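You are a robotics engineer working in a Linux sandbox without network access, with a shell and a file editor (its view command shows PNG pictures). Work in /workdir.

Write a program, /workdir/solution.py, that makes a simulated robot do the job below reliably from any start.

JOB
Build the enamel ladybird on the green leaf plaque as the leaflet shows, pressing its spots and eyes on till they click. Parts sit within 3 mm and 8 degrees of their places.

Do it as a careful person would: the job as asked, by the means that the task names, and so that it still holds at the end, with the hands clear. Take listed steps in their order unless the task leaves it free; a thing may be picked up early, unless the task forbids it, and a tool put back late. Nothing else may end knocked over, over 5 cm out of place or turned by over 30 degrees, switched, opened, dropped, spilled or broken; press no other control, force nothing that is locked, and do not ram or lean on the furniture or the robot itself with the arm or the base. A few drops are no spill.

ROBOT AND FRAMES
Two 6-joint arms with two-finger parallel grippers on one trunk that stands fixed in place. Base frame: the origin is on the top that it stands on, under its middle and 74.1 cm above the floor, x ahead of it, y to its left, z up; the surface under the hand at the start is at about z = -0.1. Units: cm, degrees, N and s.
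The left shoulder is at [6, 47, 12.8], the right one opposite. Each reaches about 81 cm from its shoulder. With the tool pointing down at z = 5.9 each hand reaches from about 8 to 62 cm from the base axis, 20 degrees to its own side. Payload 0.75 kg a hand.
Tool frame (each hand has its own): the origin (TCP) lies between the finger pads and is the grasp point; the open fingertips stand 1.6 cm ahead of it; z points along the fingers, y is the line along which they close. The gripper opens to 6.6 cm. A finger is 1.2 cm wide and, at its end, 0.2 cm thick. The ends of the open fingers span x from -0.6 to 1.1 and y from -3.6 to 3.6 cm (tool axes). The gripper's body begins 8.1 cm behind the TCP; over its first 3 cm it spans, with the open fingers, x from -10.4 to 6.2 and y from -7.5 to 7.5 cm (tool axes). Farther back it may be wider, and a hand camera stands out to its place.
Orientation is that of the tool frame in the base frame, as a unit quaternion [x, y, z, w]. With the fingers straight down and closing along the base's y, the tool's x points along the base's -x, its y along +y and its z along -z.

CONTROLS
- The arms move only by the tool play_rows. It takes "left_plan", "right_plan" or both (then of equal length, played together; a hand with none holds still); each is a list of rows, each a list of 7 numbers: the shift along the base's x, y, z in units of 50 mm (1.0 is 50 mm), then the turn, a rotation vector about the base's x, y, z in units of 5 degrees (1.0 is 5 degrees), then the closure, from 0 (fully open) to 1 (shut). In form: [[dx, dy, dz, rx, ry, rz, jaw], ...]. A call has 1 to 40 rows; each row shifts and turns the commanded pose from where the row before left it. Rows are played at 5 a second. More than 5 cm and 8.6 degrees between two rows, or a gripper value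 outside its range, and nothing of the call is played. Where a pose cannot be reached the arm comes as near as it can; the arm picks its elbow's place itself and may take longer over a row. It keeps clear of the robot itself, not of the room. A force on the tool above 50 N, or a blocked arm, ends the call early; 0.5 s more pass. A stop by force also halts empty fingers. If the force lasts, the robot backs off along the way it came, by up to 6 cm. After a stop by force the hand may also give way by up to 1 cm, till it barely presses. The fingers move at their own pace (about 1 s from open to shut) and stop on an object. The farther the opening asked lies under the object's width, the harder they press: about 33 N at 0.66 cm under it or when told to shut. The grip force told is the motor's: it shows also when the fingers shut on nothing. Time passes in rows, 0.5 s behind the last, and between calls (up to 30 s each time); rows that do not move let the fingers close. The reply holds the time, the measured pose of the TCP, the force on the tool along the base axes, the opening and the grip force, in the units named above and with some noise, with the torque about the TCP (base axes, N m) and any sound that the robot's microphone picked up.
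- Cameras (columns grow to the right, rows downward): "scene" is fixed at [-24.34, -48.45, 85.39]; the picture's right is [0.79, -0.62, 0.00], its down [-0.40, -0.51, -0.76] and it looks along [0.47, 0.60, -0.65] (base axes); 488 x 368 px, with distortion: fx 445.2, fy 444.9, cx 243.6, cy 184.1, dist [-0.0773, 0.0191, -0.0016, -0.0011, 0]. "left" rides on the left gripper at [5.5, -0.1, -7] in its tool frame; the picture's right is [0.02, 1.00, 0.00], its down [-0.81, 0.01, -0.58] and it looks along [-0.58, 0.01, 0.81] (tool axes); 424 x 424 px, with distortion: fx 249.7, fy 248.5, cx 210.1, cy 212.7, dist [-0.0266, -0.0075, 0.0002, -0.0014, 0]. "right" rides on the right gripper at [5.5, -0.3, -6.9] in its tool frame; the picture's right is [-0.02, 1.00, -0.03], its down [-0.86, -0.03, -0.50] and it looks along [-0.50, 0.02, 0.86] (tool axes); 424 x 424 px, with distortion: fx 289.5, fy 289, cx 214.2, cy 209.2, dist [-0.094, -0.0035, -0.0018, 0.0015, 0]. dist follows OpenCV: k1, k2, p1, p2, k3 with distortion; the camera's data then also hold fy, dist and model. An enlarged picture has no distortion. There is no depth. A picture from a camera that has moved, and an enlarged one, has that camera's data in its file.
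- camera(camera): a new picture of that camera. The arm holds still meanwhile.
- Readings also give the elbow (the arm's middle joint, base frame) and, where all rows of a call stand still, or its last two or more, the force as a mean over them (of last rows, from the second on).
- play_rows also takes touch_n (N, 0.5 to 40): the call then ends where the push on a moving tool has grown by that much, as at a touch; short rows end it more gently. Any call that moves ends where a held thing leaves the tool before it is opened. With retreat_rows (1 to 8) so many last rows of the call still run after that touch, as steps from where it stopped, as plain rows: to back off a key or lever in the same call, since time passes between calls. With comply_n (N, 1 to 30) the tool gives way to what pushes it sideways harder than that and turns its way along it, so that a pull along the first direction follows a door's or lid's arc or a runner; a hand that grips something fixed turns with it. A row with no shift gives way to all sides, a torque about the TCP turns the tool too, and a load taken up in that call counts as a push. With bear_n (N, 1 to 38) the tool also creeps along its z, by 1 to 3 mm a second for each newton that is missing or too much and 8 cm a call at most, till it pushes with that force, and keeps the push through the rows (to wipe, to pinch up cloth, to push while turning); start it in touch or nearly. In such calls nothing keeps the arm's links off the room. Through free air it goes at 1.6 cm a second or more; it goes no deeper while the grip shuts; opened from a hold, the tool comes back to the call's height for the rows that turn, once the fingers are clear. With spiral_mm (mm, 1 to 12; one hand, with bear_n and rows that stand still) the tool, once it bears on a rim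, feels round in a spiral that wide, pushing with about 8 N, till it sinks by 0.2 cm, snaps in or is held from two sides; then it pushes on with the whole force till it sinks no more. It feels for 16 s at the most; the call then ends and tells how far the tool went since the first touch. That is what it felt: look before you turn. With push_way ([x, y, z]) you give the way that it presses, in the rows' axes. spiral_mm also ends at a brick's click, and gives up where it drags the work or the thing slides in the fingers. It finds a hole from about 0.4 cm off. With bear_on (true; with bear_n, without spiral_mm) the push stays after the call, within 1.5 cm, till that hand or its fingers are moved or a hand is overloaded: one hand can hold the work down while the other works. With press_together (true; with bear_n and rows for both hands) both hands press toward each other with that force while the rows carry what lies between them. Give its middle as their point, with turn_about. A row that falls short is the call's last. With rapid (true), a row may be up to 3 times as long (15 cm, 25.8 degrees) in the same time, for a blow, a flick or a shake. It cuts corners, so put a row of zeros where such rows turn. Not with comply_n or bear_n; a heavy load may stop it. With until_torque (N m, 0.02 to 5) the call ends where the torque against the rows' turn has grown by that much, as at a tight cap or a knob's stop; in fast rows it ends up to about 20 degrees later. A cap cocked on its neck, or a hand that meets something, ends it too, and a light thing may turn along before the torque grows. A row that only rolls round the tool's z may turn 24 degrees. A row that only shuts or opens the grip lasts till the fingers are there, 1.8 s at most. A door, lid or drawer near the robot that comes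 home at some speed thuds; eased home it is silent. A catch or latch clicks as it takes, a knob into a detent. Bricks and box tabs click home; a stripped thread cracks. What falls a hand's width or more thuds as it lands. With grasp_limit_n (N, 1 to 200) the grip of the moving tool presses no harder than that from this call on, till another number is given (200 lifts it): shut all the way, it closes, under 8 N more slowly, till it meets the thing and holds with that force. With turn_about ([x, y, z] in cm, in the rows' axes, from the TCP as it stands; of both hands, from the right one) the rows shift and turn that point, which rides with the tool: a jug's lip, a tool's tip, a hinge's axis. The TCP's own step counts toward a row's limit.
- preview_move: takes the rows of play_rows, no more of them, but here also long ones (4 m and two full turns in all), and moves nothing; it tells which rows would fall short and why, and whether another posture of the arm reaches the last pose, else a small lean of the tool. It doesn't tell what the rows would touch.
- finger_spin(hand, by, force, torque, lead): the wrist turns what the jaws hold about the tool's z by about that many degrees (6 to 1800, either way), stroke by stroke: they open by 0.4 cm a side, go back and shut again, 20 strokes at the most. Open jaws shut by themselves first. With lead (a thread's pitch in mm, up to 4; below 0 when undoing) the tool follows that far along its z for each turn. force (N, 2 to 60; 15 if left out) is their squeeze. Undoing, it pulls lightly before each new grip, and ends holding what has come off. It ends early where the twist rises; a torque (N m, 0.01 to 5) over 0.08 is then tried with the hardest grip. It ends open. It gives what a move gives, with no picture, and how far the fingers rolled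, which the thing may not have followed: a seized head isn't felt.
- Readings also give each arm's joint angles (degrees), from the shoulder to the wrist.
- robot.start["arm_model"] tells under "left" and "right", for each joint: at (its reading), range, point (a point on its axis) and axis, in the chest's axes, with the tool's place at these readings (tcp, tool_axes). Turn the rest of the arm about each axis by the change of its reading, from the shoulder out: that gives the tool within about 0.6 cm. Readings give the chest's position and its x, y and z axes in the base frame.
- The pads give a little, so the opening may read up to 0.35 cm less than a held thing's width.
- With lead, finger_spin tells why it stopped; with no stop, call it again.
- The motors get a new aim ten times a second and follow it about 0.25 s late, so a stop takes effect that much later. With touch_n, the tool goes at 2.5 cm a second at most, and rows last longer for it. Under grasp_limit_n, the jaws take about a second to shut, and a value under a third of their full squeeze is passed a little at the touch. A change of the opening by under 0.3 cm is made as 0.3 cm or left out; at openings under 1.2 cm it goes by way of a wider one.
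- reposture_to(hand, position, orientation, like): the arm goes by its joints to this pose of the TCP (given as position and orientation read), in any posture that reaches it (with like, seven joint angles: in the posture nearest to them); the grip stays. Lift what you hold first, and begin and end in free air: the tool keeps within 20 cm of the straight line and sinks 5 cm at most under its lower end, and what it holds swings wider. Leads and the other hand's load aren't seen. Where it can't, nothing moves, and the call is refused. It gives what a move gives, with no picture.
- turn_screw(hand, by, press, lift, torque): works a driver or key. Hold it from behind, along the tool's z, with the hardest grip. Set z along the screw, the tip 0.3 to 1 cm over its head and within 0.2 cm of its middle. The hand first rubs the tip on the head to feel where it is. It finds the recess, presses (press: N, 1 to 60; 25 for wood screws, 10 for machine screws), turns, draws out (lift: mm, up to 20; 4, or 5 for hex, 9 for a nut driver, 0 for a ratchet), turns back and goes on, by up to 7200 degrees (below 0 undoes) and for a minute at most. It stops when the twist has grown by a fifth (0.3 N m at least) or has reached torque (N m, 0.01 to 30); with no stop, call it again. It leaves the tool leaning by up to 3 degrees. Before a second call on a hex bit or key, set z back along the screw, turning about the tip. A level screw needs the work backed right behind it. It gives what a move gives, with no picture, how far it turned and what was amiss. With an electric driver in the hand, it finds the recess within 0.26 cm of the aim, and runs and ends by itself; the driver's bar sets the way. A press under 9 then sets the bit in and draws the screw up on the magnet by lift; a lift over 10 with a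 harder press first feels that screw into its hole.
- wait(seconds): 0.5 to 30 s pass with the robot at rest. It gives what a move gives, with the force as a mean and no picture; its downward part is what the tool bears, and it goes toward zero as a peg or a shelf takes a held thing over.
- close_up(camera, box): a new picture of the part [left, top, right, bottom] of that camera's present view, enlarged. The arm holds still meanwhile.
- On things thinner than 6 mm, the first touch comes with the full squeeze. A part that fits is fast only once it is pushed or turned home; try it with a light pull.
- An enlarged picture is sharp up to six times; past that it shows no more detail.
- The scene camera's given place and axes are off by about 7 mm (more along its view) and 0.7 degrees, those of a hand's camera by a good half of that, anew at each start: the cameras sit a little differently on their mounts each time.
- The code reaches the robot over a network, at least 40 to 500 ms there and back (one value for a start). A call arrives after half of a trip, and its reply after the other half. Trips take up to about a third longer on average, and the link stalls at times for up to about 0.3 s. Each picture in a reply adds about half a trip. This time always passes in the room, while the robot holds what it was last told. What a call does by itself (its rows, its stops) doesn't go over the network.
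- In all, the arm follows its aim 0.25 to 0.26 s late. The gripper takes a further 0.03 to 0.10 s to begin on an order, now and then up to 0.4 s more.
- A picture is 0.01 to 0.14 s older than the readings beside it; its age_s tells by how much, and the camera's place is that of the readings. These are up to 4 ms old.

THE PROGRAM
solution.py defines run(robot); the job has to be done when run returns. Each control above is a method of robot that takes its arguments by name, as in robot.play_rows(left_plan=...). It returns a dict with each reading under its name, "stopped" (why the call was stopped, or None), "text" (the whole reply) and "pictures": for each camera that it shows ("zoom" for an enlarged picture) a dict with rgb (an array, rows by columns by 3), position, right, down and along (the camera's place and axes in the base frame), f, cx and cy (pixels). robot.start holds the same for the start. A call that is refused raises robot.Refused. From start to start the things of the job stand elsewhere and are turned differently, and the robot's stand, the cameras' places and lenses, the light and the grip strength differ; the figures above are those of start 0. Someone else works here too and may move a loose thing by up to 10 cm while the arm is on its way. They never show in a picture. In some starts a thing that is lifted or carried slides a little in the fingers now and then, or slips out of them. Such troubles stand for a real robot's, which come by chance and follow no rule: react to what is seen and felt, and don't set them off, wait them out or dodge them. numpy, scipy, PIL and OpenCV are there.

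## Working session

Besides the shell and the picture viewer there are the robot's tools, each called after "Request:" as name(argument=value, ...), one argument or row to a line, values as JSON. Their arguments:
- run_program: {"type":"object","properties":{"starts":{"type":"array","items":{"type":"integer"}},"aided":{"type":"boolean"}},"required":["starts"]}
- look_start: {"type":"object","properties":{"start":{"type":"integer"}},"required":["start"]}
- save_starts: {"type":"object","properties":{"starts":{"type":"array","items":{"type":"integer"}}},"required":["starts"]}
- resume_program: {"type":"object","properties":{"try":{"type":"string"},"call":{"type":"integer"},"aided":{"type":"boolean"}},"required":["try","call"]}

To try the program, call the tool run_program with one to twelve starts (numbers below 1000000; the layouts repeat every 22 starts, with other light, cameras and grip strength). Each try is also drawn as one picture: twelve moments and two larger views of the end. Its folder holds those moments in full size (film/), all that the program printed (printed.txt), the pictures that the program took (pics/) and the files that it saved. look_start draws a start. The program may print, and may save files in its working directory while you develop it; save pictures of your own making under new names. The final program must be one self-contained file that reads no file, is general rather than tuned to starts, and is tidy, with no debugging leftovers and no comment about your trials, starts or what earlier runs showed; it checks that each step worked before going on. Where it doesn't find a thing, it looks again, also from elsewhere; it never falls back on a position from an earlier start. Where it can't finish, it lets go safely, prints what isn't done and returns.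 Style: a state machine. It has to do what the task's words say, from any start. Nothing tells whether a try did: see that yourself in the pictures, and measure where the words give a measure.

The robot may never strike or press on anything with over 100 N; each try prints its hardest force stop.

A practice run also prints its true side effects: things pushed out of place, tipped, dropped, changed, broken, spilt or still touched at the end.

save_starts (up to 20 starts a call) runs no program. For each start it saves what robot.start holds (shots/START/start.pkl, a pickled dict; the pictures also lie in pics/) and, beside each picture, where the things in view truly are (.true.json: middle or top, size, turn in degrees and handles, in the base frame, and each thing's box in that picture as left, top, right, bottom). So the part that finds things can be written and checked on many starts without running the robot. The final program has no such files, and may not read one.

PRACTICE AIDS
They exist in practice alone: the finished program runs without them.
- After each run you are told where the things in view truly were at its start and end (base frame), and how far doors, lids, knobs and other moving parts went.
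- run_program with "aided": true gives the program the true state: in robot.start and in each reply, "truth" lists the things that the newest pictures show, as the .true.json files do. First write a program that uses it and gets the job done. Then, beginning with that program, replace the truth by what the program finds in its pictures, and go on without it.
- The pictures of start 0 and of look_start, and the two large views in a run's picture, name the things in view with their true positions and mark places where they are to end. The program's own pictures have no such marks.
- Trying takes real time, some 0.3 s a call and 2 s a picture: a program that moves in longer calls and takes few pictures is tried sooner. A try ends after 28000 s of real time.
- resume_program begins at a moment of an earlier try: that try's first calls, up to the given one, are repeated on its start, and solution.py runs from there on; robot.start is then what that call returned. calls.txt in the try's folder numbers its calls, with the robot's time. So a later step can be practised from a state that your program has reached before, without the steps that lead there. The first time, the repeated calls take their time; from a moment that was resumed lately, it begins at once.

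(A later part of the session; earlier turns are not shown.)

```bash
cd /workdir && wc -l src/*.py && cat src/80_job.py
```

```text
  188 src/10_geometry.py
  119 src/20_kit.py
  178 src/30_vision.py
  359 src/40_arm.py
  157 src/50_calibration.py
  186 src/60_finding.py
   65 src/65_boards.py
  266 src/70_bench.py
  464 src/80_job.py
 1982 total


# ---------------------------------------------------------------- the job

SNAP_TRAVEL = 0.13      # how far a spot or an eye sinks as it clicks
HARDEST_PRESS = 44


class Job:
    """The state machine: each state is a method that returns the next one."""

    def __init__(self, robot):
        self.robot, self.bench = robot, Bench(robot)
        self.calibration = Calibration(self.bench.arms)
        self.todo = [seat for step in STEPS for seat in step]
        self.tries, self.doubts = collections.Counter(), []
        self.arm = self.bench.left          # the arm at work, with its part and its grip on that
        self.part = self.grip = None
        self.gripped = self.held = None     # the part's pose in the hand: as it was gripped, and as last seen
        self.taken = self.aside = None      # the hand's poses where it took the part, and where it is to lay it

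    def run(self):
        state = self.prepare
        while state:
            try:
                state = state()
            except (Hindered, self.robot.Refused) as trouble:
                print("Trouble:", trouble)
                state = self.after_trouble(state)

    def after_trouble(self, state):
        if state in (self.give_up, self.finish):
            return self.finish if state == self.give_up else self.report
        if self.tried("trouble", 3):
            return self.give_up
        if self.part is None:
            return state
        return self.slipped if self.arm.holding else self.choose

    @property
    def seat(self):
        return self.todo[0] if self.todo else None

    @property
    def missing(self):
        return [kind for kind in KINDS if self.bench.count(kind) < sum(seat.kind is kind for seat in self.todo)]

    def tried(self, what, most):
        """Counts a try at the present seat, and tells whether there have been too many."""
        self.tries[what, self.seat] += 1
        return self.tries[what, self.seat] > most

    # ---- getting ready

    def prepare(self):
        """Clears the view, and finds each hand's fingers in its own camera."""
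        for arm in self.bench.arms:
            self.bench.park(arm)
            pictures = []
            for opening in (3.5, 1.5, FULL_OPENING):
                arm.open_to(opening)
                reach = opening / 2 + 1.3
                pictures.append(arm.look(apply(arm.hand, level(box(-1.5, 1.5, -reach, reach), 1))))
            fit = sight_fingers(pictures, arm.mount)
            if fit.support > 0.45:
                self.calibration.add_fingers(arm, fit)
        return self.find_plaque

    def find_plaque(self):
        bench, arm = self.bench, self.bench.left
        for x, y, yaw in ((28, 17, 0), (24, 30, -30), (30, 45, 0), (18, 8, -30), (34, 22, -60)):
            bench.travel(arm, flat(x, y, 28, yaw))
            picture = arm.look()
            fit = search_plaque(picture, PLAQUE, bench.table, bench.size)
            if fit:
                self.calibration.begin(picture.camera @ fit.placed)
                self.calibration.add_plaque(arm, picture, fit)
                return self.calibrate
        return self.give_up

    def calibrate(self):
        """Looks at the plaque from many postures, to learn where the hands truly are."""
        bench, calibration, views = self.bench, self.calibration, 0
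        for arm, count in ((bench.left, 10), (bench.right, 7)):
            for k, joints in enumerate(varied_postures(arm, calibration.plaque[:3, 3], count)):
                bench.travel(arm, arm.chain.forward(joints))
                placed = calibration.plaque @ scaling(calibration.size)
                picture = arm.look(apply(placed, PLAQUE[0].points), 1.3 if k < 2 else 1.0)
                fit = sight(PLAQUE, picture, inv(picture.camera) @ placed, (3, 3, 3, 4, 4, 4), [picture.fingers],
                            5 if k < 3 else 2, 0.6)
                fit = sight(PLAQUE, picture, fit.placed, (3, 3, 3, 6, 6, 6), [picture.fingers], 0, 0.2)
                views += 1
                if fit.support > 0.6:
                    calibration.add_plaque(arm, picture, fit)
        if calibration.agreeing < views - 1 and not self.tried("calibrate", 2):
            return self.find_plaque
        bench.table, bench.size, bench.plaque = calibration.table, calibration.size, calibration.plaque
        return self.survey

    def survey(self):
        """Finds the leaflets, to keep clear of them, and then the parts."""
        bench, pictures = self.bench, []
        for arm, ys in ((bench.right, (-8, -18, -30, -42, -52)), (bench.left, (42, 30, 20, 10))):
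            for y in ys:
                bench.travel(arm, flat(34 - abs(y - arm.chain.shoulder[1]) / 4, y, 25, 0))
                pictures.append(arm.look())
            bench.casts[arm.side] = np.median([p.rgb[:160:4, ::4] + 10.0 for p in pictures[-4:]], (0, 1, 2))
        bench.fixed += boards(pictures, bench.table)
        for y, x in itertools.product((52, 34, 16, -2, -20), (16, 35, 54)):
            bench.scan(np.array([x, y]), KINDS)
        return self.search if self.missing else self.choose

    # ---- fetching a part

    def choose(self):
        """Settles which part goes on next, and whether it has to be laid somewhere easier first."""
        if not self.todo:
            return self.finish
        if self.tried("choose", 20):
            return self.give_up
        bench, seat = self.bench, self.seat
        wanted = sum(other.kind is seat.kind for other in self.todo)
        parts = sorted((part for part in bench.loose if part.kind is seat.kind), key=lambda part: -part.score)
        parts = [part for part in parts if bench.on_plaque(part)] or parts[:wanted]
        grips = bench.grips(seat) or bench.grips(seat, (34, -34))
        if not grips:
            return self.follow_plaque
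        way, self.aside = next(bench.takings([bench.left], parts, lambda part: grips), None), None
        if way is None or way[0] > 1.5 * grips[0].dislike + (9 if self.tries["relay", seat] else 1.2):
            level_grips = [Grip(grip.pose, grip.width, 0) for grip in grips]
            for relay in itertools.chain(itertools.islice(bench.takings(bench.arms, parts, lambda part: level_grips), 4),
                                         itertools.islice(bench.takings(bench.arms, parts, bench.rough_grips), 12)):
                self.aside = bench.free_place(*relay[1:], grips)
                if self.aside is not None:
                    way = relay
                    break
        if way is None:
            return self.search
        _, self.arm, self.part, self.grip = way
        return self.pick

    def search(self):
        """Looks the table over again, from other places, for the parts that are missing."""
        if self.tried("search", 3):
            return self.give_up
        bench, kinds = self.bench, self.missing or [self.seat.kind]
        shift = (-9, 0, 6)[self.tries["search", self.seat] - 1]
        bench.loose = [part for part in bench.loose if self.missing or part.kind not in kinds]
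        for y, x in itertools.product((-2, 16, 34, 52, -20), (35, 16, 54)):
            if self.missing:
                bench.scan(np.array([x, y]) + shift, kinds, (-8, shift))
        return self.choose

    def _sight_loose(self, slack):
        """Looks at the part from where the hand is; tells how far off it lay, infinite if it is gone."""
        part, arm = self.part, self.arm
        picture = arm.look(apply(part.placed, part.kind.points), 1.2 + (0.8 + 2 * slack) / np.ptp(part.kind.rim))
        fit = fit_part(part.kind, part.size, [picture], part.pose, self.bench.things(part), slack=slack, blur=0.15)
        if fit.support < 0.5:
            return np.inf
        before, part.pose = part.middle, fit.pose
        return norm(part.middle - before)

    def _spans(self):
        """Whether the fingers stand as far apart as the part is wide."""
        return self.arm.holding and -0.5 < self.arm.opening - self.grip.width < 0.2

    def pick(self):
        bench, arm, part, grip = self.bench, self.arm, self.part, self.grip
        bench.travel(arm, bench.hover(grip.on(part.pose)))
        arm.open_to(grip.opening)
        off = self._sight_loose(1.0)
        if off > 0.6:
            return self.relocate if off == np.inf else self.choose
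        for height in (2.8, 2.0):
            arm.slide(raised(grip.on(part.pose), height), 0.7 if height > 2 else 0.2)
        if self._sight_loose(0.4) > 0.6:
            return self.relocate
        for _ in range(2):
            if arm.hand[2, 3] > grip.on(part.pose)[2, 3] + 0.15:
                arm.lower(np.zeros(3), grip.on(part.pose)[:3, 3], 1.0, 0.12)
                arm.ease()
        if self._sight_loose(0.3) > 0.4:
            return self.relocate
        self.taken = grip.on(part.pose)
        miss = gap(self.taken, arm.hand)[:3]
        if miss[2] < 0.2:
            arm.open_to(0)
        if not self._spans():
            bench.barred.append(self.taken)
            arm.open_to(grip.opening)
            return self.relocate
        miss[2] = gap(self.taken, arm.hand)[2]
        self.held = self.gripped = pose(-arm.hand[:3, :3].T @ miss * [1, 0, 1]) @ inv(grip.pose)
        bench.loose.remove(part)
        bench.rise(arm)
        if not arm.holding:
            return self.lost
        return self.fit if self.aside is None else self.lay_aside

    def _sight_held(self):
        """Finds how the part sits in the fingers; tells whether it still sits well."""
        arm, part = self.arm, self.part
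        if not self._spans():
            return False
        part.pose = arm.hand @ self.held
        picture = arm.look(apply(part.placed, part.kind.points), 1.15 + 1.2 / np.ptp(part.kind.rim))
        pads = self.grip.pose @ pose((0, 0, 0.3))

        def fitted(spread, slack):
            fit = Fit(part.kind.solids, [picture], lambda x: [inv(arm.mount) @ held(x) @ scaling(part.size)],
                      (*spread, 0.01 if part.kind.round else 0.3), [[picture.fingers]], slack, 0.06 + slack / 5)
            return fit.support, held(fit.x)

        def held(x):
            return self.gripped @ pads @ pose(x[:3], x[3:]) @ inv(pads)

        support, self.held = fitted((0.3, 0.03, 0.03, 0.3, 0.5), 0.3)
        slid_support, slid = fitted((0.6, 0.05, 0.6, 1, 10), 1.2)
        if slid_support > support + 0.1:
            support, self.held, self.gripped = slid_support, slid, slid
        return support > 0.5 and tilt_of(self.grip.pose @ self.held) < 10

    def relocate(self):
        """The part is not as it was thought to lie: looks round that place."""
        bench, part = self.bench, self.part
        known = bench.count(part.kind)
        bench.loose = [other for other in bench.loose if norm(other.middle - part.middle) > 6]
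        bench.rise(self.arm)
        bench.scan(part.middle, KINDS)
        return self.choose if bench.count(part.kind) >= known else self.find_fallen

    def slipped(self):
        """The part has left the fingers, or sits so badly in them that it has to be taken anew."""
        if self.arm.has_lost():
            return self.lost
        self._find_room()
        return self.lay_aside

    def _find_room(self):
        place = self.bench.free_place(self.arm, self.part, self.grip, self.bench.grips(self.seat))
        self.aside = self.taken if place is None else place

    def lost(self):
        """The part has left the fingers about here."""
        self.part.pose = self.arm.hand @ self.held
        self.bench.rise(self.arm)
        return self.find_fallen

    def find_fallen(self):
        """Looks for the part, lying anyhow, in widening rings round where it was last."""
        bench, kind, middle = self.bench, self.part.kind, self.part.middle[:2]
        for shift, aside in [((0, 0), (0, 0)), ((0, 0), (-9, 9)), *((shift, (0, 0)) for shift in circle(0, 0, 13, 6))]:
            part = bench.find_fallen(middle + shift, kind, aside)
            if part:
                self.part = part
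                if bench.misfit(self.seat, part.pose) < 0.3:
                    return self.press_top if kind.round and not self.arm.clicked else self.tick_off
                bench.loose.append(part)
                break
        return self.choose

    def _set_aside(self):
        """Lowers the part at the place aside; tells how far above the table something bore it."""
        bench, arm = self.bench, self.arm
        bench.travel(arm, bench.hover(self.aside))
        for height in (2.5, 1.5):
            if arm.holding:
                arm.slide(raised(self.aside, height), 0.7 if height > 2 else 0.2)
        points = np.vstack([apply(self.held, bench.size * self.part.kind.points), finger_points(self.grip.opening)])
        return arm.set_down(apply(arm.hand, points)[:, 2].min() - bench.table) if arm.holding else 0

    def lay_aside(self):
        bench, arm, part = self.bench, self.arm, self.part
        height = self._set_aside()
        if not arm.holding:
            return self.lost
        part.pose = arm.hand @ self.held
        if height > 0.6 and not self.tried("clutter", 2):
            bench.clutter = np.vstack([bench.clutter, part.middle[:2]])
            bench.rise(arm)
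            return self.slipped
        arm.open_to(self.grip.opening)
        bench.rise(arm)
        self.tries["relay", self.seat] += 1
        if tilt_of(part.pose) > 12:
            return self.find_fallen
        part.pose, part.score = flat(*part.pose[:2, 3], bench.table, yaw_of(part.pose)), 1.0
        bench.loose.append(part)
        return self.choose

    # ---- building

    def _sight_plaque(self):
        """Finds the plaque anew around the seat, as the hand's camera now has it."""
        bench, arm, seat = self.bench, self.arm, self.seat
        around = np.vstack([hole + level(circle(0, 0, 3.5, 8), 0) for hole in seat.kind.holes])
        picture = arm.look(apply(bench.placed @ seat.pose, around))
        screens = [picture.fingers]
        if arm.holding:
            screens.append((seat.kind.solids, inv(arm.mount) @ self.held @ scaling(bench.size), 0.08))
        pivot = pose(apply(seat.pose, seat.kind.holes.mean(0)) * bench.size)

        def where(x):
            return raised(bench.plaque, bench.table - bench.plaque[2, 3]) @ pivot @ flat(*x) @ inv(pivot)

        fit = Fit(bench.built, [picture], lambda x: [inv(picture.camera) @ where(x) @ scaling(bench.size)],
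                  (0.3, 0.3, 0.04, 0.5), [screens], 0.5, 0.12)
        if fit.support > 0.5:
            bench.plaque = where(fit.x)
        return fit.support > 0.5

    def follow_plaque(self):
        """The plaque is not where it was: looks for it with a free hand's camera."""
        bench = self.bench
        if self.tried("plaque", 4):
            return self.give_up
        for shift in ((0, 0, 0), (0, 8, 0), (0, -8, 0), (-8, 0, 0), (8, 0, 0)):
            picture = bench.view(bench.plaque[:3, 3] + shift, 42, 24)
            fit = picture and search_plaque(picture, bench.built, bench.table, bench.size)
            if fit:
                found = picture.camera @ fit.placed
                bench.plaque = flat(*found[:2, 3], bench.table, yaw_of(found))
                break
        return self.fit if self.arm.holding else self.choose

    def fit(self):
        """Brings the part's holes over their pins and lowers it on them."""
        bench, arm, seat, kind = self.bench, self.arm, self.seat, self.seat.kind
        strain, where = bench.fitting(seat, self.grip)
        if strain == np.inf:
            return self.slipped
        pin, holes = seat.pin * bench.size, kind.holes.mean(0) * bench.size
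        bench.travel(arm, bench.hover(bench.plaque @ where @ self.grip.pose))
        for heights in ((1.6, 0.9, 0.75, 0.6), ()):
            if not self._sight_held():
                return self.slipped
            if not self._sight_plaque():
                return self.follow_plaque
            for height in heights:
                target = raised(bench.plaque @ where @ inv(self.held), pin + height)
                if height > 0.8 or abs(gap(arm.hand, target)[3:]).max() > 0.6:
                    arm.slide(target, 0.5 if height > 1 else 0.15)
        things = [solid.at(bench.placed) for solid in bench.built]
        tips = apply(bench.plaque @ where @ inv(self.held), finger_points(self.grip.width))
        short = SNAP_TRAVEL * kind.round
        while clearance(things, tips + [0, 0, short]) < 0.03 and short < pin / 2:
            short += 0.03
        point, goal = apply(self.held, holes), apply(bench.plaque @ where, holes) + [0, 0, short]
        arm.clicked = False
        for angle in (2, 3.5, 0):
            height = short + arm.lower(point, goal, pin - short)
            binds = angle and not kind.round and short + 0.18 < height < pin - 0.25
            if binds:
                arm.wiggle(point, angle if len(kind.holes) == 1 else angle / 2)
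            arm.ease()
            if not binds:
                break
        if height > pin - 0.25 or not arm.holding:
            bench.rise(arm)
            return self.fit if arm.holding and not self.tried("fit", 1) else self.slipped
        return self.press if kind.round else self.release

    def _press_on(self, travel):
        """Bears down harder and harder till there is a click, or the hand has sunk that far."""
        arm, z = self.arm, self.arm.hand[2, 3]
        for force in range(8, HARDEST_PRESS + 1, 4):
            if arm.clicked or z - arm.hand[2, 3] > travel or norm(arm.force) > 44 or not arm.push(force):
                break
        arm.push(0)
        return arm.clicked

    def press(self):
        """Presses a spot or an eye on with the fingers that hold it."""
        self._press_on(0.4)
        return self.release

    def press_top(self):
        """Presses it again with the tips of the shut fingers, which cannot slide past it."""
        bench, arm, seat = self.bench, self.arm, self.seat
        if self.tried("press", 3):
            self.doubts.append(f"no click was heard from a {seat.kind.name}")
            return self.tick_off
        hand = bench.plaque @ bench.fitting(seat, self.grip)[1] @ self.grip.pose
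        edge = np.array([-0.4 * np.clip(6 * hand[2, 0], -1, 1), 0, 0])
        top = apply(bench.placed @ seat.pose, (0, 0, seat.kind.height))
        hand = pose(top, hand[:3, :3]) @ pose(-edge)
        bench.travel(arm, bench.hover(hand))
        arm.open_to(0)
        arm.slide(raised(hand, 1.5), 0.3)
        arm.lower(edge, top, 0.6, 0.1)
        arm.ease()
        self._press_on(0.5)
        bench.rise(arm)
        return self.check

    def release(self):
        self.arm.open_to(self.grip.width + LET_GO)
        self.bench.rise(self.arm)
        return self.check

    def check(self):
        """Looks whether the part sits in its place."""
        bench, arm, seat = self.bench, self.arm, self.seat
        arm.open_to(FULL_OPENING)
        bench.seated.append(seat)
        self._sight_plaque()
        bench.seated.remove(seat)
        picture = arm.look(apply(bench.placed @ seat.pose, seat.kind.points), 1.4)
        placed = inv(picture.camera) @ bench.placed
        fit = sight(seat.kind.solids, picture, placed @ seat.pose, (0.05, 0.05, 0.5, 3, 3, 3),
                    [picture.fingers, (bench.built, placed, -0.02)], 0.5, 0.2)
        self.part.pose = bench.plaque @ bench.sized(seat.pose)
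        seen = picture.camera @ fit.placed @ scaling(1 / bench.size)
        sunk = min(apply(inv(self.part.pose) @ seen, seat.kind.middle)[2] - seat.kind.middle[2], 0)
        if fit.support < 0.55 or bench.misfit(seat, raised(seen, -sunk)) > 0.27:
            return self.find_fallen
        return self.press_top if seat.kind.round and not arm.clicked else self.tick_off

    def tick_off(self):
        seat = self.todo.pop(0)
        self.bench.seated.append(seat)
        return self.choose if any(seat in step and self.seat in step for step in STEPS) else self.inspect

    def inspect(self):
        """After each of the leaflet's steps, looks whether the parts that only rest on their pins are still there."""
        bench = self.bench
        picture = bench.view(apply(bench.placed, (0, 0, BODY_TOP)), 32, 12.5)
        whole = picture and sight(bench.built, picture, inv(picture.camera) @ bench.placed,
                                  (1, 1, 1, 1, 1, 2), [picture.fingers], 1.0, 0.3)
        for seat in bench.seated if whole and whole.support > 0.5 else ():
            others = [solid for solid in bench.built if solid not in seat.solids]
            fit = sight(seat.solids, picture, whole.placed, [0.03] * 6, [picture.fingers, (others, whole.placed, -0.02)])
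            if fit.count > 30 and fit.support < 0.45 and not seat.kind.round and not self.tried("inspect", 2):
                bench.seated.remove(seat)
                self.todo.insert(0, seat)
                self.part = Part(seat.kind, bench.plaque @ bench.sized(seat.pose), bench.size, 1.0)
                return self.find_fallen
        return self.choose

    # ---- ending

    def give_up(self):
        """Lays down what is still in the fingers."""
        if self.arm.holding:
            self._find_room()
            self._set_aside()
            self.arm.open_to(self.grip.opening)
        return self.finish

    def finish(self):
        for arm in self.bench.arms:
            self.bench.park(arm)
        return self.report

    def report(self):
        for name, count in collections.Counter(seat.kind.name for seat in self.todo).items():
            print(f"Not done: {count} x {name} still to be fitted.")
        for doubt in self.doubts:
            print(f"Not sure: {doubt}.")


def run(robot):
    Job(robot).run()
```

```bash
cd /workdir && cat src/70_bench.py
```

```text
# ---------------------------------------------------------------- the bench and the ways to move on it

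CARRY = 7.5         # height of the fingertips over the table between places
ROOMY = 1.4         # how much wider than a part the fingers open to take it
LET_GO = 0.7        # and to let it go


class Hindered(Exception):
    """An arm cannot get where it has to."""


class Grip:
    """The hand's pose on a part, what the pads span there, and how much that is disliked.

    The fingers may come down askew, and turn the part as they shut.
    """

    def __init__(self, where, width, dislike, spare=ROOMY, skew=0):
        self.pose, self.width, self.dislike, self.skew = where, width, dislike, skew
        self.opening = min(width + spare, FULL_OPENING)

    def on(self, where):
        return moved(where @ self.pose, np.array([0, 0, 0, 0, 0, self.skew]))


class Bench:
    """What is known of the table and the things on it."""

    def __init__(self, robot):
        self.left, self.right = self.arms = [Arm(robot, "left"), Arm(robot, "right")]
        self.table, self.size, self.plaque = 0.0, 1.0, None
        self.loose, self.seated, self.casts = [], [], {}
        self.clutter = np.empty((0, 2))     # where something unknown has borne a part
        self.barred = []                    # poses that a hand did not get down to
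        self.fixed = [lathe(0, 0, [(5.8, -2), (5.8, 7)], 12), lathe(0, 0, [(3.5, 0), (3.5, 90)], 12)]
        for arm in self.arms:
            x, y, _ = arm.chain.shoulder
            self.fixed += [prism(circle(0, 0, 10.8, 8), -2, 1.0).at(flat(x, y, 0, 22.5)),
                           lathe(x, y, [(8, 0), (8, 7), (5.5, 9), (5.5, 17)], 12)]

    @property
    def placed(self):
        """Takes the plaque's own frame into the base frame."""
        return self.plaque @ scaling(self.size)

    @property
    def built(self):
        return PLAQUE + [solid for seat in self.seated for solid in seat.solids]

    def sized(self, t):
        """A pose from the kit's drawings, at this kit's size."""
        return pose(t[:3, 3] * self.size, t[:3, :3])

    def things(self, but=None):
        """All solids on the table, in the base frame."""
        return ([solid.at(self.placed) for solid in self.built] + self.fixed
                + [solid for part in self.loose if part is not but for solid in part.solids])

    def count(self, kind):
        return sum(part.kind is kind for part in self.loose)

    def on_plaque(self, part):
        rim = apply(inv(self.placed) @ part.placed, level(part.kind.rim, 0.5))
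        return PLAQUE[0].distance(level(rim[:, :2], PLAQUE[0].centre[2])).min() < -0.2

    def misfit(self, seat, where):
        """How far a part in this pose is from its seat; eight degrees count as 0.3 cm."""
        kind, off = seat.kind, inv(self.plaque @ self.sized(seat.pose)) @ where
        angle = tilt_of(off) / 2 if kind.round else norm(rotvec(off[:3, :3]))
        return max(norm(apply(off, self.size * kind.middle) - self.size * kind.middle), 0.3 * angle / 8)

    def room(self, hand):
        return clearance(self.fixed, apply(hand, np.vstack([GRIPPER, (0, 3.6, 0), (0, -3.6, 0)])))

    def travel(self, arm, target):
        """Takes the hand through free air, drawn in where something is in the way; it stops if it loses a part."""
        for other in self.arms:
            if other is not arm and abs(other.hand[1, 3] - other.chain.shoulder[1]) > 8 \
                    and (abs(target[1, 3] - arm.chain.shoulder[1]) > 8 or target[1, 3] * other.hand[1, 3] > 0):
                self.park(other)
        goal, needed = arm.chain.solve(target), min(3, self.room(arm.hand), self.room(target)) - 0.3
        holding = arm.holding
        for ways in () if goal is None else ((0, 0.35, 0.7, 1), (0.7, 1), (1,)):
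            self.rise(arm)
            options = []
            for drawn_in in ways:
                route = arm.chain.route(arm.joints, goal, drawn_in)
                options.append((min(self.room(arm.chain.forward(joints)) for joints in route), drawn_in, route))
                if options[-1][0] > needed:
                    break
            if arm.swing(max(options)[2]) or (holding and arm.has_lost()):
                return
        raise Hindered(f"the {arm.side} hand does not get to {target[:3, 3].round()}")

    def rise(self, arm):
        if arm.hand[2, 3] < self.table + CARRY - 1:
            arm.lift(self.table + CARRY - arm.hand[2, 3])

    def park(self, arm):
        self.travel(arm, flat(28, 0.95 * arm.chain.shoulder[1], 22, 0))

    def hover(self, hand):
        return raised(hand, self.table + CARRY - hand[2, 3])

    def view(self, point, distance, radius, aside=(0, 0)):
        """A picture of what lies round a point, from above it or one of the places aside; None if out of reach."""
        options = []
        for arm in (arm for arm in self.arms if not arm.holding):
            for yaw, lean in itertools.product(range(-180, 180, 30), (15, 0, -15, -30)):
                hand = viewpoint(arm, point, distance, rot((0, 0, yaw)) @ rot((0, lean, 0)))
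                joints = arm.chain.solve(hand)
                if joints is not None and abs(joints[3]) < 60 and self.room(hand) > 3.5:
                    off = norm((hand @ arm.mount)[:2, 3] - point[:2] - aside).min() / distance
                    options.append((max(off, 0.2) + abs(joints - arm.joints).max() / 900
                                    + abs(arm.chain.stretch(hand) - 42) / 100, len(options), arm, hand))
        if not options:
            return None
        *_, arm, hand = min(options)
        self.travel(arm, hand)
        if arm.jaw:
            arm.open_to(FULL_OPENING)
        return arm.look(level(circle(*point[:2], radius), point[2]), 1.0)

    def scan(self, point, kinds, aside=(0, 0)):
        """Looks at a patch of the table, and notes the parts on it that stand a closer look."""
        picture = self.view(np.append(point[:2], self.table), 36, 13.5, aside)
        for part in find_parts(picture, kinds, self.size, self.table, point, self.casts[picture.side]) if picture else ():
            if self.on_plaque(part) or clearance(self.fixed, part.middle[None]) < 0 or any(map(part.clashes, self.loose)):
                continue
            close = self.view(part.middle, 24, part.kind.radius + 1.5, circle(0, 0, 14, 12))
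            if close:
                fit = fit_either_way(part.kind, self.size, close, part.pose, 0.8)
                part = Part(part.kind, fit.pose, self.size, fit.support)
                if part.score > part.kind.convincing and self.coloured(part, close):
                    self.loose.append(part)

    def coloured(self, part, picture):
        return has_colour(part.kind, picture, inv(picture.camera) @ part.placed, self.casts[picture.side], True)

    def find_fallen(self, point, kind, aside=(0, 0)):
        """Looks round a point for a part not yet noted, which may lie anyhow and on anything."""
        picture = self.view(np.append(point[:2], self.table + 1), 32, 11, aside)
        known = self.loose + [Part(kind, self.plaque @ self.sized(seat.pose), self.size, 1)
                              for seat in self.seated if seat.kind is kind]
        for suspect in suspects(picture, kind, self.size, self.table, point,
                                self.casts[picture.side], known)[:3] if picture else ():
            views = [self.view(suspect.middle, 24, kind.radius + 1.8, side) for side in circle(0, 0, 13, 3)]
            views = [view for view in views if view] or [picture]
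            part = fit_fallen(suspect, picture.camera[:3, 3], views, self.table, self.things())
            if part.score > 0.3 + kind.convincing / 2 and any(self.coloured(part, view) for view in views) \
                    and all(norm(part.middle - other.middle) > 0.6 for other in known):
                return part
        return None

    def strain(self, arm, hand, opening, things):
        """How awkward it is to grip or let go in this pose; infinite where it cannot be done."""
        fingers, gripper = apply(hand, finger_points(opening)), apply(hand, GRIPPER)
        stretch = arm.chain.stretch(hand)
        if stretch > FULL_STRETCH or any(norm(gap(hand, other) / [1, 1, 1, 20, 20, 20]) < 1 for other in self.barred):
            return np.inf
        tips = clearance(things, fingers, 0.5)
        body = min(clearance(self.fixed + things, gripper, 3), gripper[:, 2].min() - self.table,
                   clearance(self.fixed, apply(self.hover(hand), GRIPPER), 3)) if tips > 0.1 else 0
        joints = arm.chain.solve(hand) if body > 0.8 else None
        if joints is None or arm.chain.solve(self.hover(hand)) is None:
            return np.inf
        return (0.4 * max(stretch - 52, 0) + 0.15 * max(24 - stretch, 0) + 0.06 * tilt_of(hand)
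                + 0.05 * max(35 - joints[4], 0) + 0.2 * max(abs(joints[5]) - 158, 0) + 3 - body + 6 * (0.5 - tips))

    def fitting(self, seat, grip):
        """The easiest way to bring a part so gripped to its seat: (strain, its pose on the plaque)."""
        things = [solid.at(self.placed) for other in self.seated if other.kind.round for solid in other.solids]
        ways = []
        for turn in range(0, 360, 30 if seat.kind.round else 360):
            where = self.sized(seat.pose) @ flat(0, 0, 0, turn)
            hand = self.plaque @ where @ grip.pose
            ways.append((self.strain(self.left, hand, grip.width + LET_GO, things)
                         + abs(wrap(yaw_of(hand) + 30)) / 400, where))
        return min(ways, key=lambda way: way[0])

    def grips(self, seat, leans=(0, 12, -12, 24, -24)):
        """The grips with which a part can be brought to this seat, the easiest first."""
        kind, grips = seat.kind, []
        x, y, yaw, width = kind.pinches[0]
        for lean, turn in itertools.product(leans, range(0, 360, 30 if kind.round else 180)):
            pads = self.sized(flat(x, y, kind.tip_height, yaw + turn)) @ pose((0, 0, 0.25 + 0.004 * abs(lean)), (0, lean, 0))
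            grip = Grip(pads @ pose((0, 0, -0.25)), width * self.size, 1.0 * (kind.limb and turn > 0))
            if turn == 0 or not kind.round:
                strain = self.fitting(seat, grip)[0]
            grip.dislike += strain
            grips += [grip] * bool(strain < np.inf)
        return sorted(grips, key=lambda grip: grip.dislike)

    def rough_grips(self, part):
        """Grips good enough to fetch a part from an awkward place, whichever way it lies."""
        kind, pinches = part.kind, []
        for x, y, yaw, width in kind.pinches:
            middle = self.sized(flat(x, y, 0.5, yaw))
            if kind.round:
                middle = middle @ flat(0, 0, 0, np.degrees(np.arctan2(part.pose[2, 1], part.pose[2, 0])))
            else:
                pinches.append((middle @ pose(turn=(90, 0, 0)), kind.height))
            pinches += [(middle @ flat(0, 0, 0, turn), width) for turn in range(0, 180, 15 if kind.round else 180)]
        for (middle, width), half, lean, spare, skew in itertools.product(
                pinches, (0, 180), (0, 18, -18, 36, -36, 44, -44), (ROOMY, 0.7), (0, 25, -25) if kind.limb else (0,)):
            up = (part.pose @ middle @ flat(0, 0, 0, half))[2, :3]
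            if abs(up[1]) < 0.6 and (spare == ROOMY or not skew):
                lean += np.degrees(np.arctan2(up[0], up[2]))
                hand = part.pose @ middle @ flat(0, 0, 0, half) @ pose(turn=(0, lean, 0))
                hand = raised(hand @ pose((0, 0, -0.55)), 0.35)
                low = apply(hand, finger_points(width * self.size + spare))[:, 2].min() - self.table
                for lift in np.arange(max(0.2 - low, 0), 0.45, 0.2):
                    where = inv(part.pose) @ raised(hand, lift)
                    yield Grip(where, width * self.size, 2 + 6 * lift + 2 * (spare < ROOMY) + abs(skew) / 25
                               + norm(middle[:3, 3] - self.size * kind.middle) + max(tilt_of(where) - 40, 0) / 6,
                               spare, skew)

    def takings(self, arms, parts, grips):
        """The ways to take one of these parts: (strain, arm, part, grip), the easiest first."""
        ways = []
        for part in parts:
            things = [solid for solid in self.things(part) if solid.distance(part.middle[None])[0] < 18]
            ways += [(grip.dislike + self.strain(arm, grip.on(part.pose), grip.opening, things)
                      + 0.5 * (arm is self.right), arm, part, grip) for grip in grips(part) for arm in arms]
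        for strain, arm, part, grip in sorted(ways, key=lambda way: way[0]):
            if strain < np.inf and arm.reaches(grip.on(part.pose), self.hover(grip.on(part.pose))):
                yield strain, arm, part, grip

    def lying(self, part, grip):
        """How a part so gripped is laid on the table: as near upright as the hand can lean."""
        axis = np.cross(grip.pose[:3, 2], (0, 0, 1))
        lowest = np.vstack([self.size * part.kind.points, apply(grip.pose, finger_points(grip.opening))])
        for steepest in (48, 45, 42, 39):
            where = pose(turn=axis / (norm(axis) + 1e-9) * max(tilt_of(grip.pose) - steepest, 0))
            where = where @ pose(-self.size * part.kind.middle)
            where = raised(where, self.table - apply(where, lowest)[:, 2].min())
            if apply(where @ grip.pose, GRIPPER)[:, 2].min() > self.table + 0.9:
                break
        return where

    def free_place(self, arm, part, grip, grips):
        """The hand's pose for laying a part where the left arm can take it with one of the grips; or None."""
        kind, things, lying = part.kind, self.things(part), self.lying(part, grip)
        low = [solid for solid in things if solid.points[:, 2].min() < self.table + 0.5]
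        spots = sorted(itertools.product(np.arange(12, 48, 2.0), np.arange(-8, 44, 2.0)),
                       key=lambda xy: max(abs(norm(xy - each.chain.shoulder[:2]) - 36) for each in (arm, self.left)))
        best, enough = (np.inf, None), 0.3
        for (x, y), turn in itertools.product(spots, (0, -30, 30, -60, 60, -90, 90, -135, 135, 180)):
            yaw = turn - yaw_of(lying @ grip.pose)
            hand = flat(x, y, 0, yaw) @ lying @ grip.pose
            upright = flat(x, y, self.table, 0 if kind.round else yaw) @ pose(-self.size * kind.middle * [1, 1, 0])
            rim = apply(upright @ scaling(self.size), level(kind.rim[::3], 0.6))
            if arm.chain.stretch(hand) > FULL_STRETCH or clearance(low, rim, 2.2) < 2.2 \
                    or (norm(self.clutter[:, None] - rim[:, :2]) < 3).any():
                continue
            strain = self.strain(arm, hand, grip.opening, things) / 2
            if strain < best[0]:
                strain += min((self.strain(self.left, other.on(upright), other.opening, []) + other.dislike
                               - grips[0].dislike for other in grips[:6]), default=0)
                best = min(best, (strain, hand), key=lambda way: way[0])
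            enough += 0.01
            if best[0] < enough:
                break
        return best[1]
```

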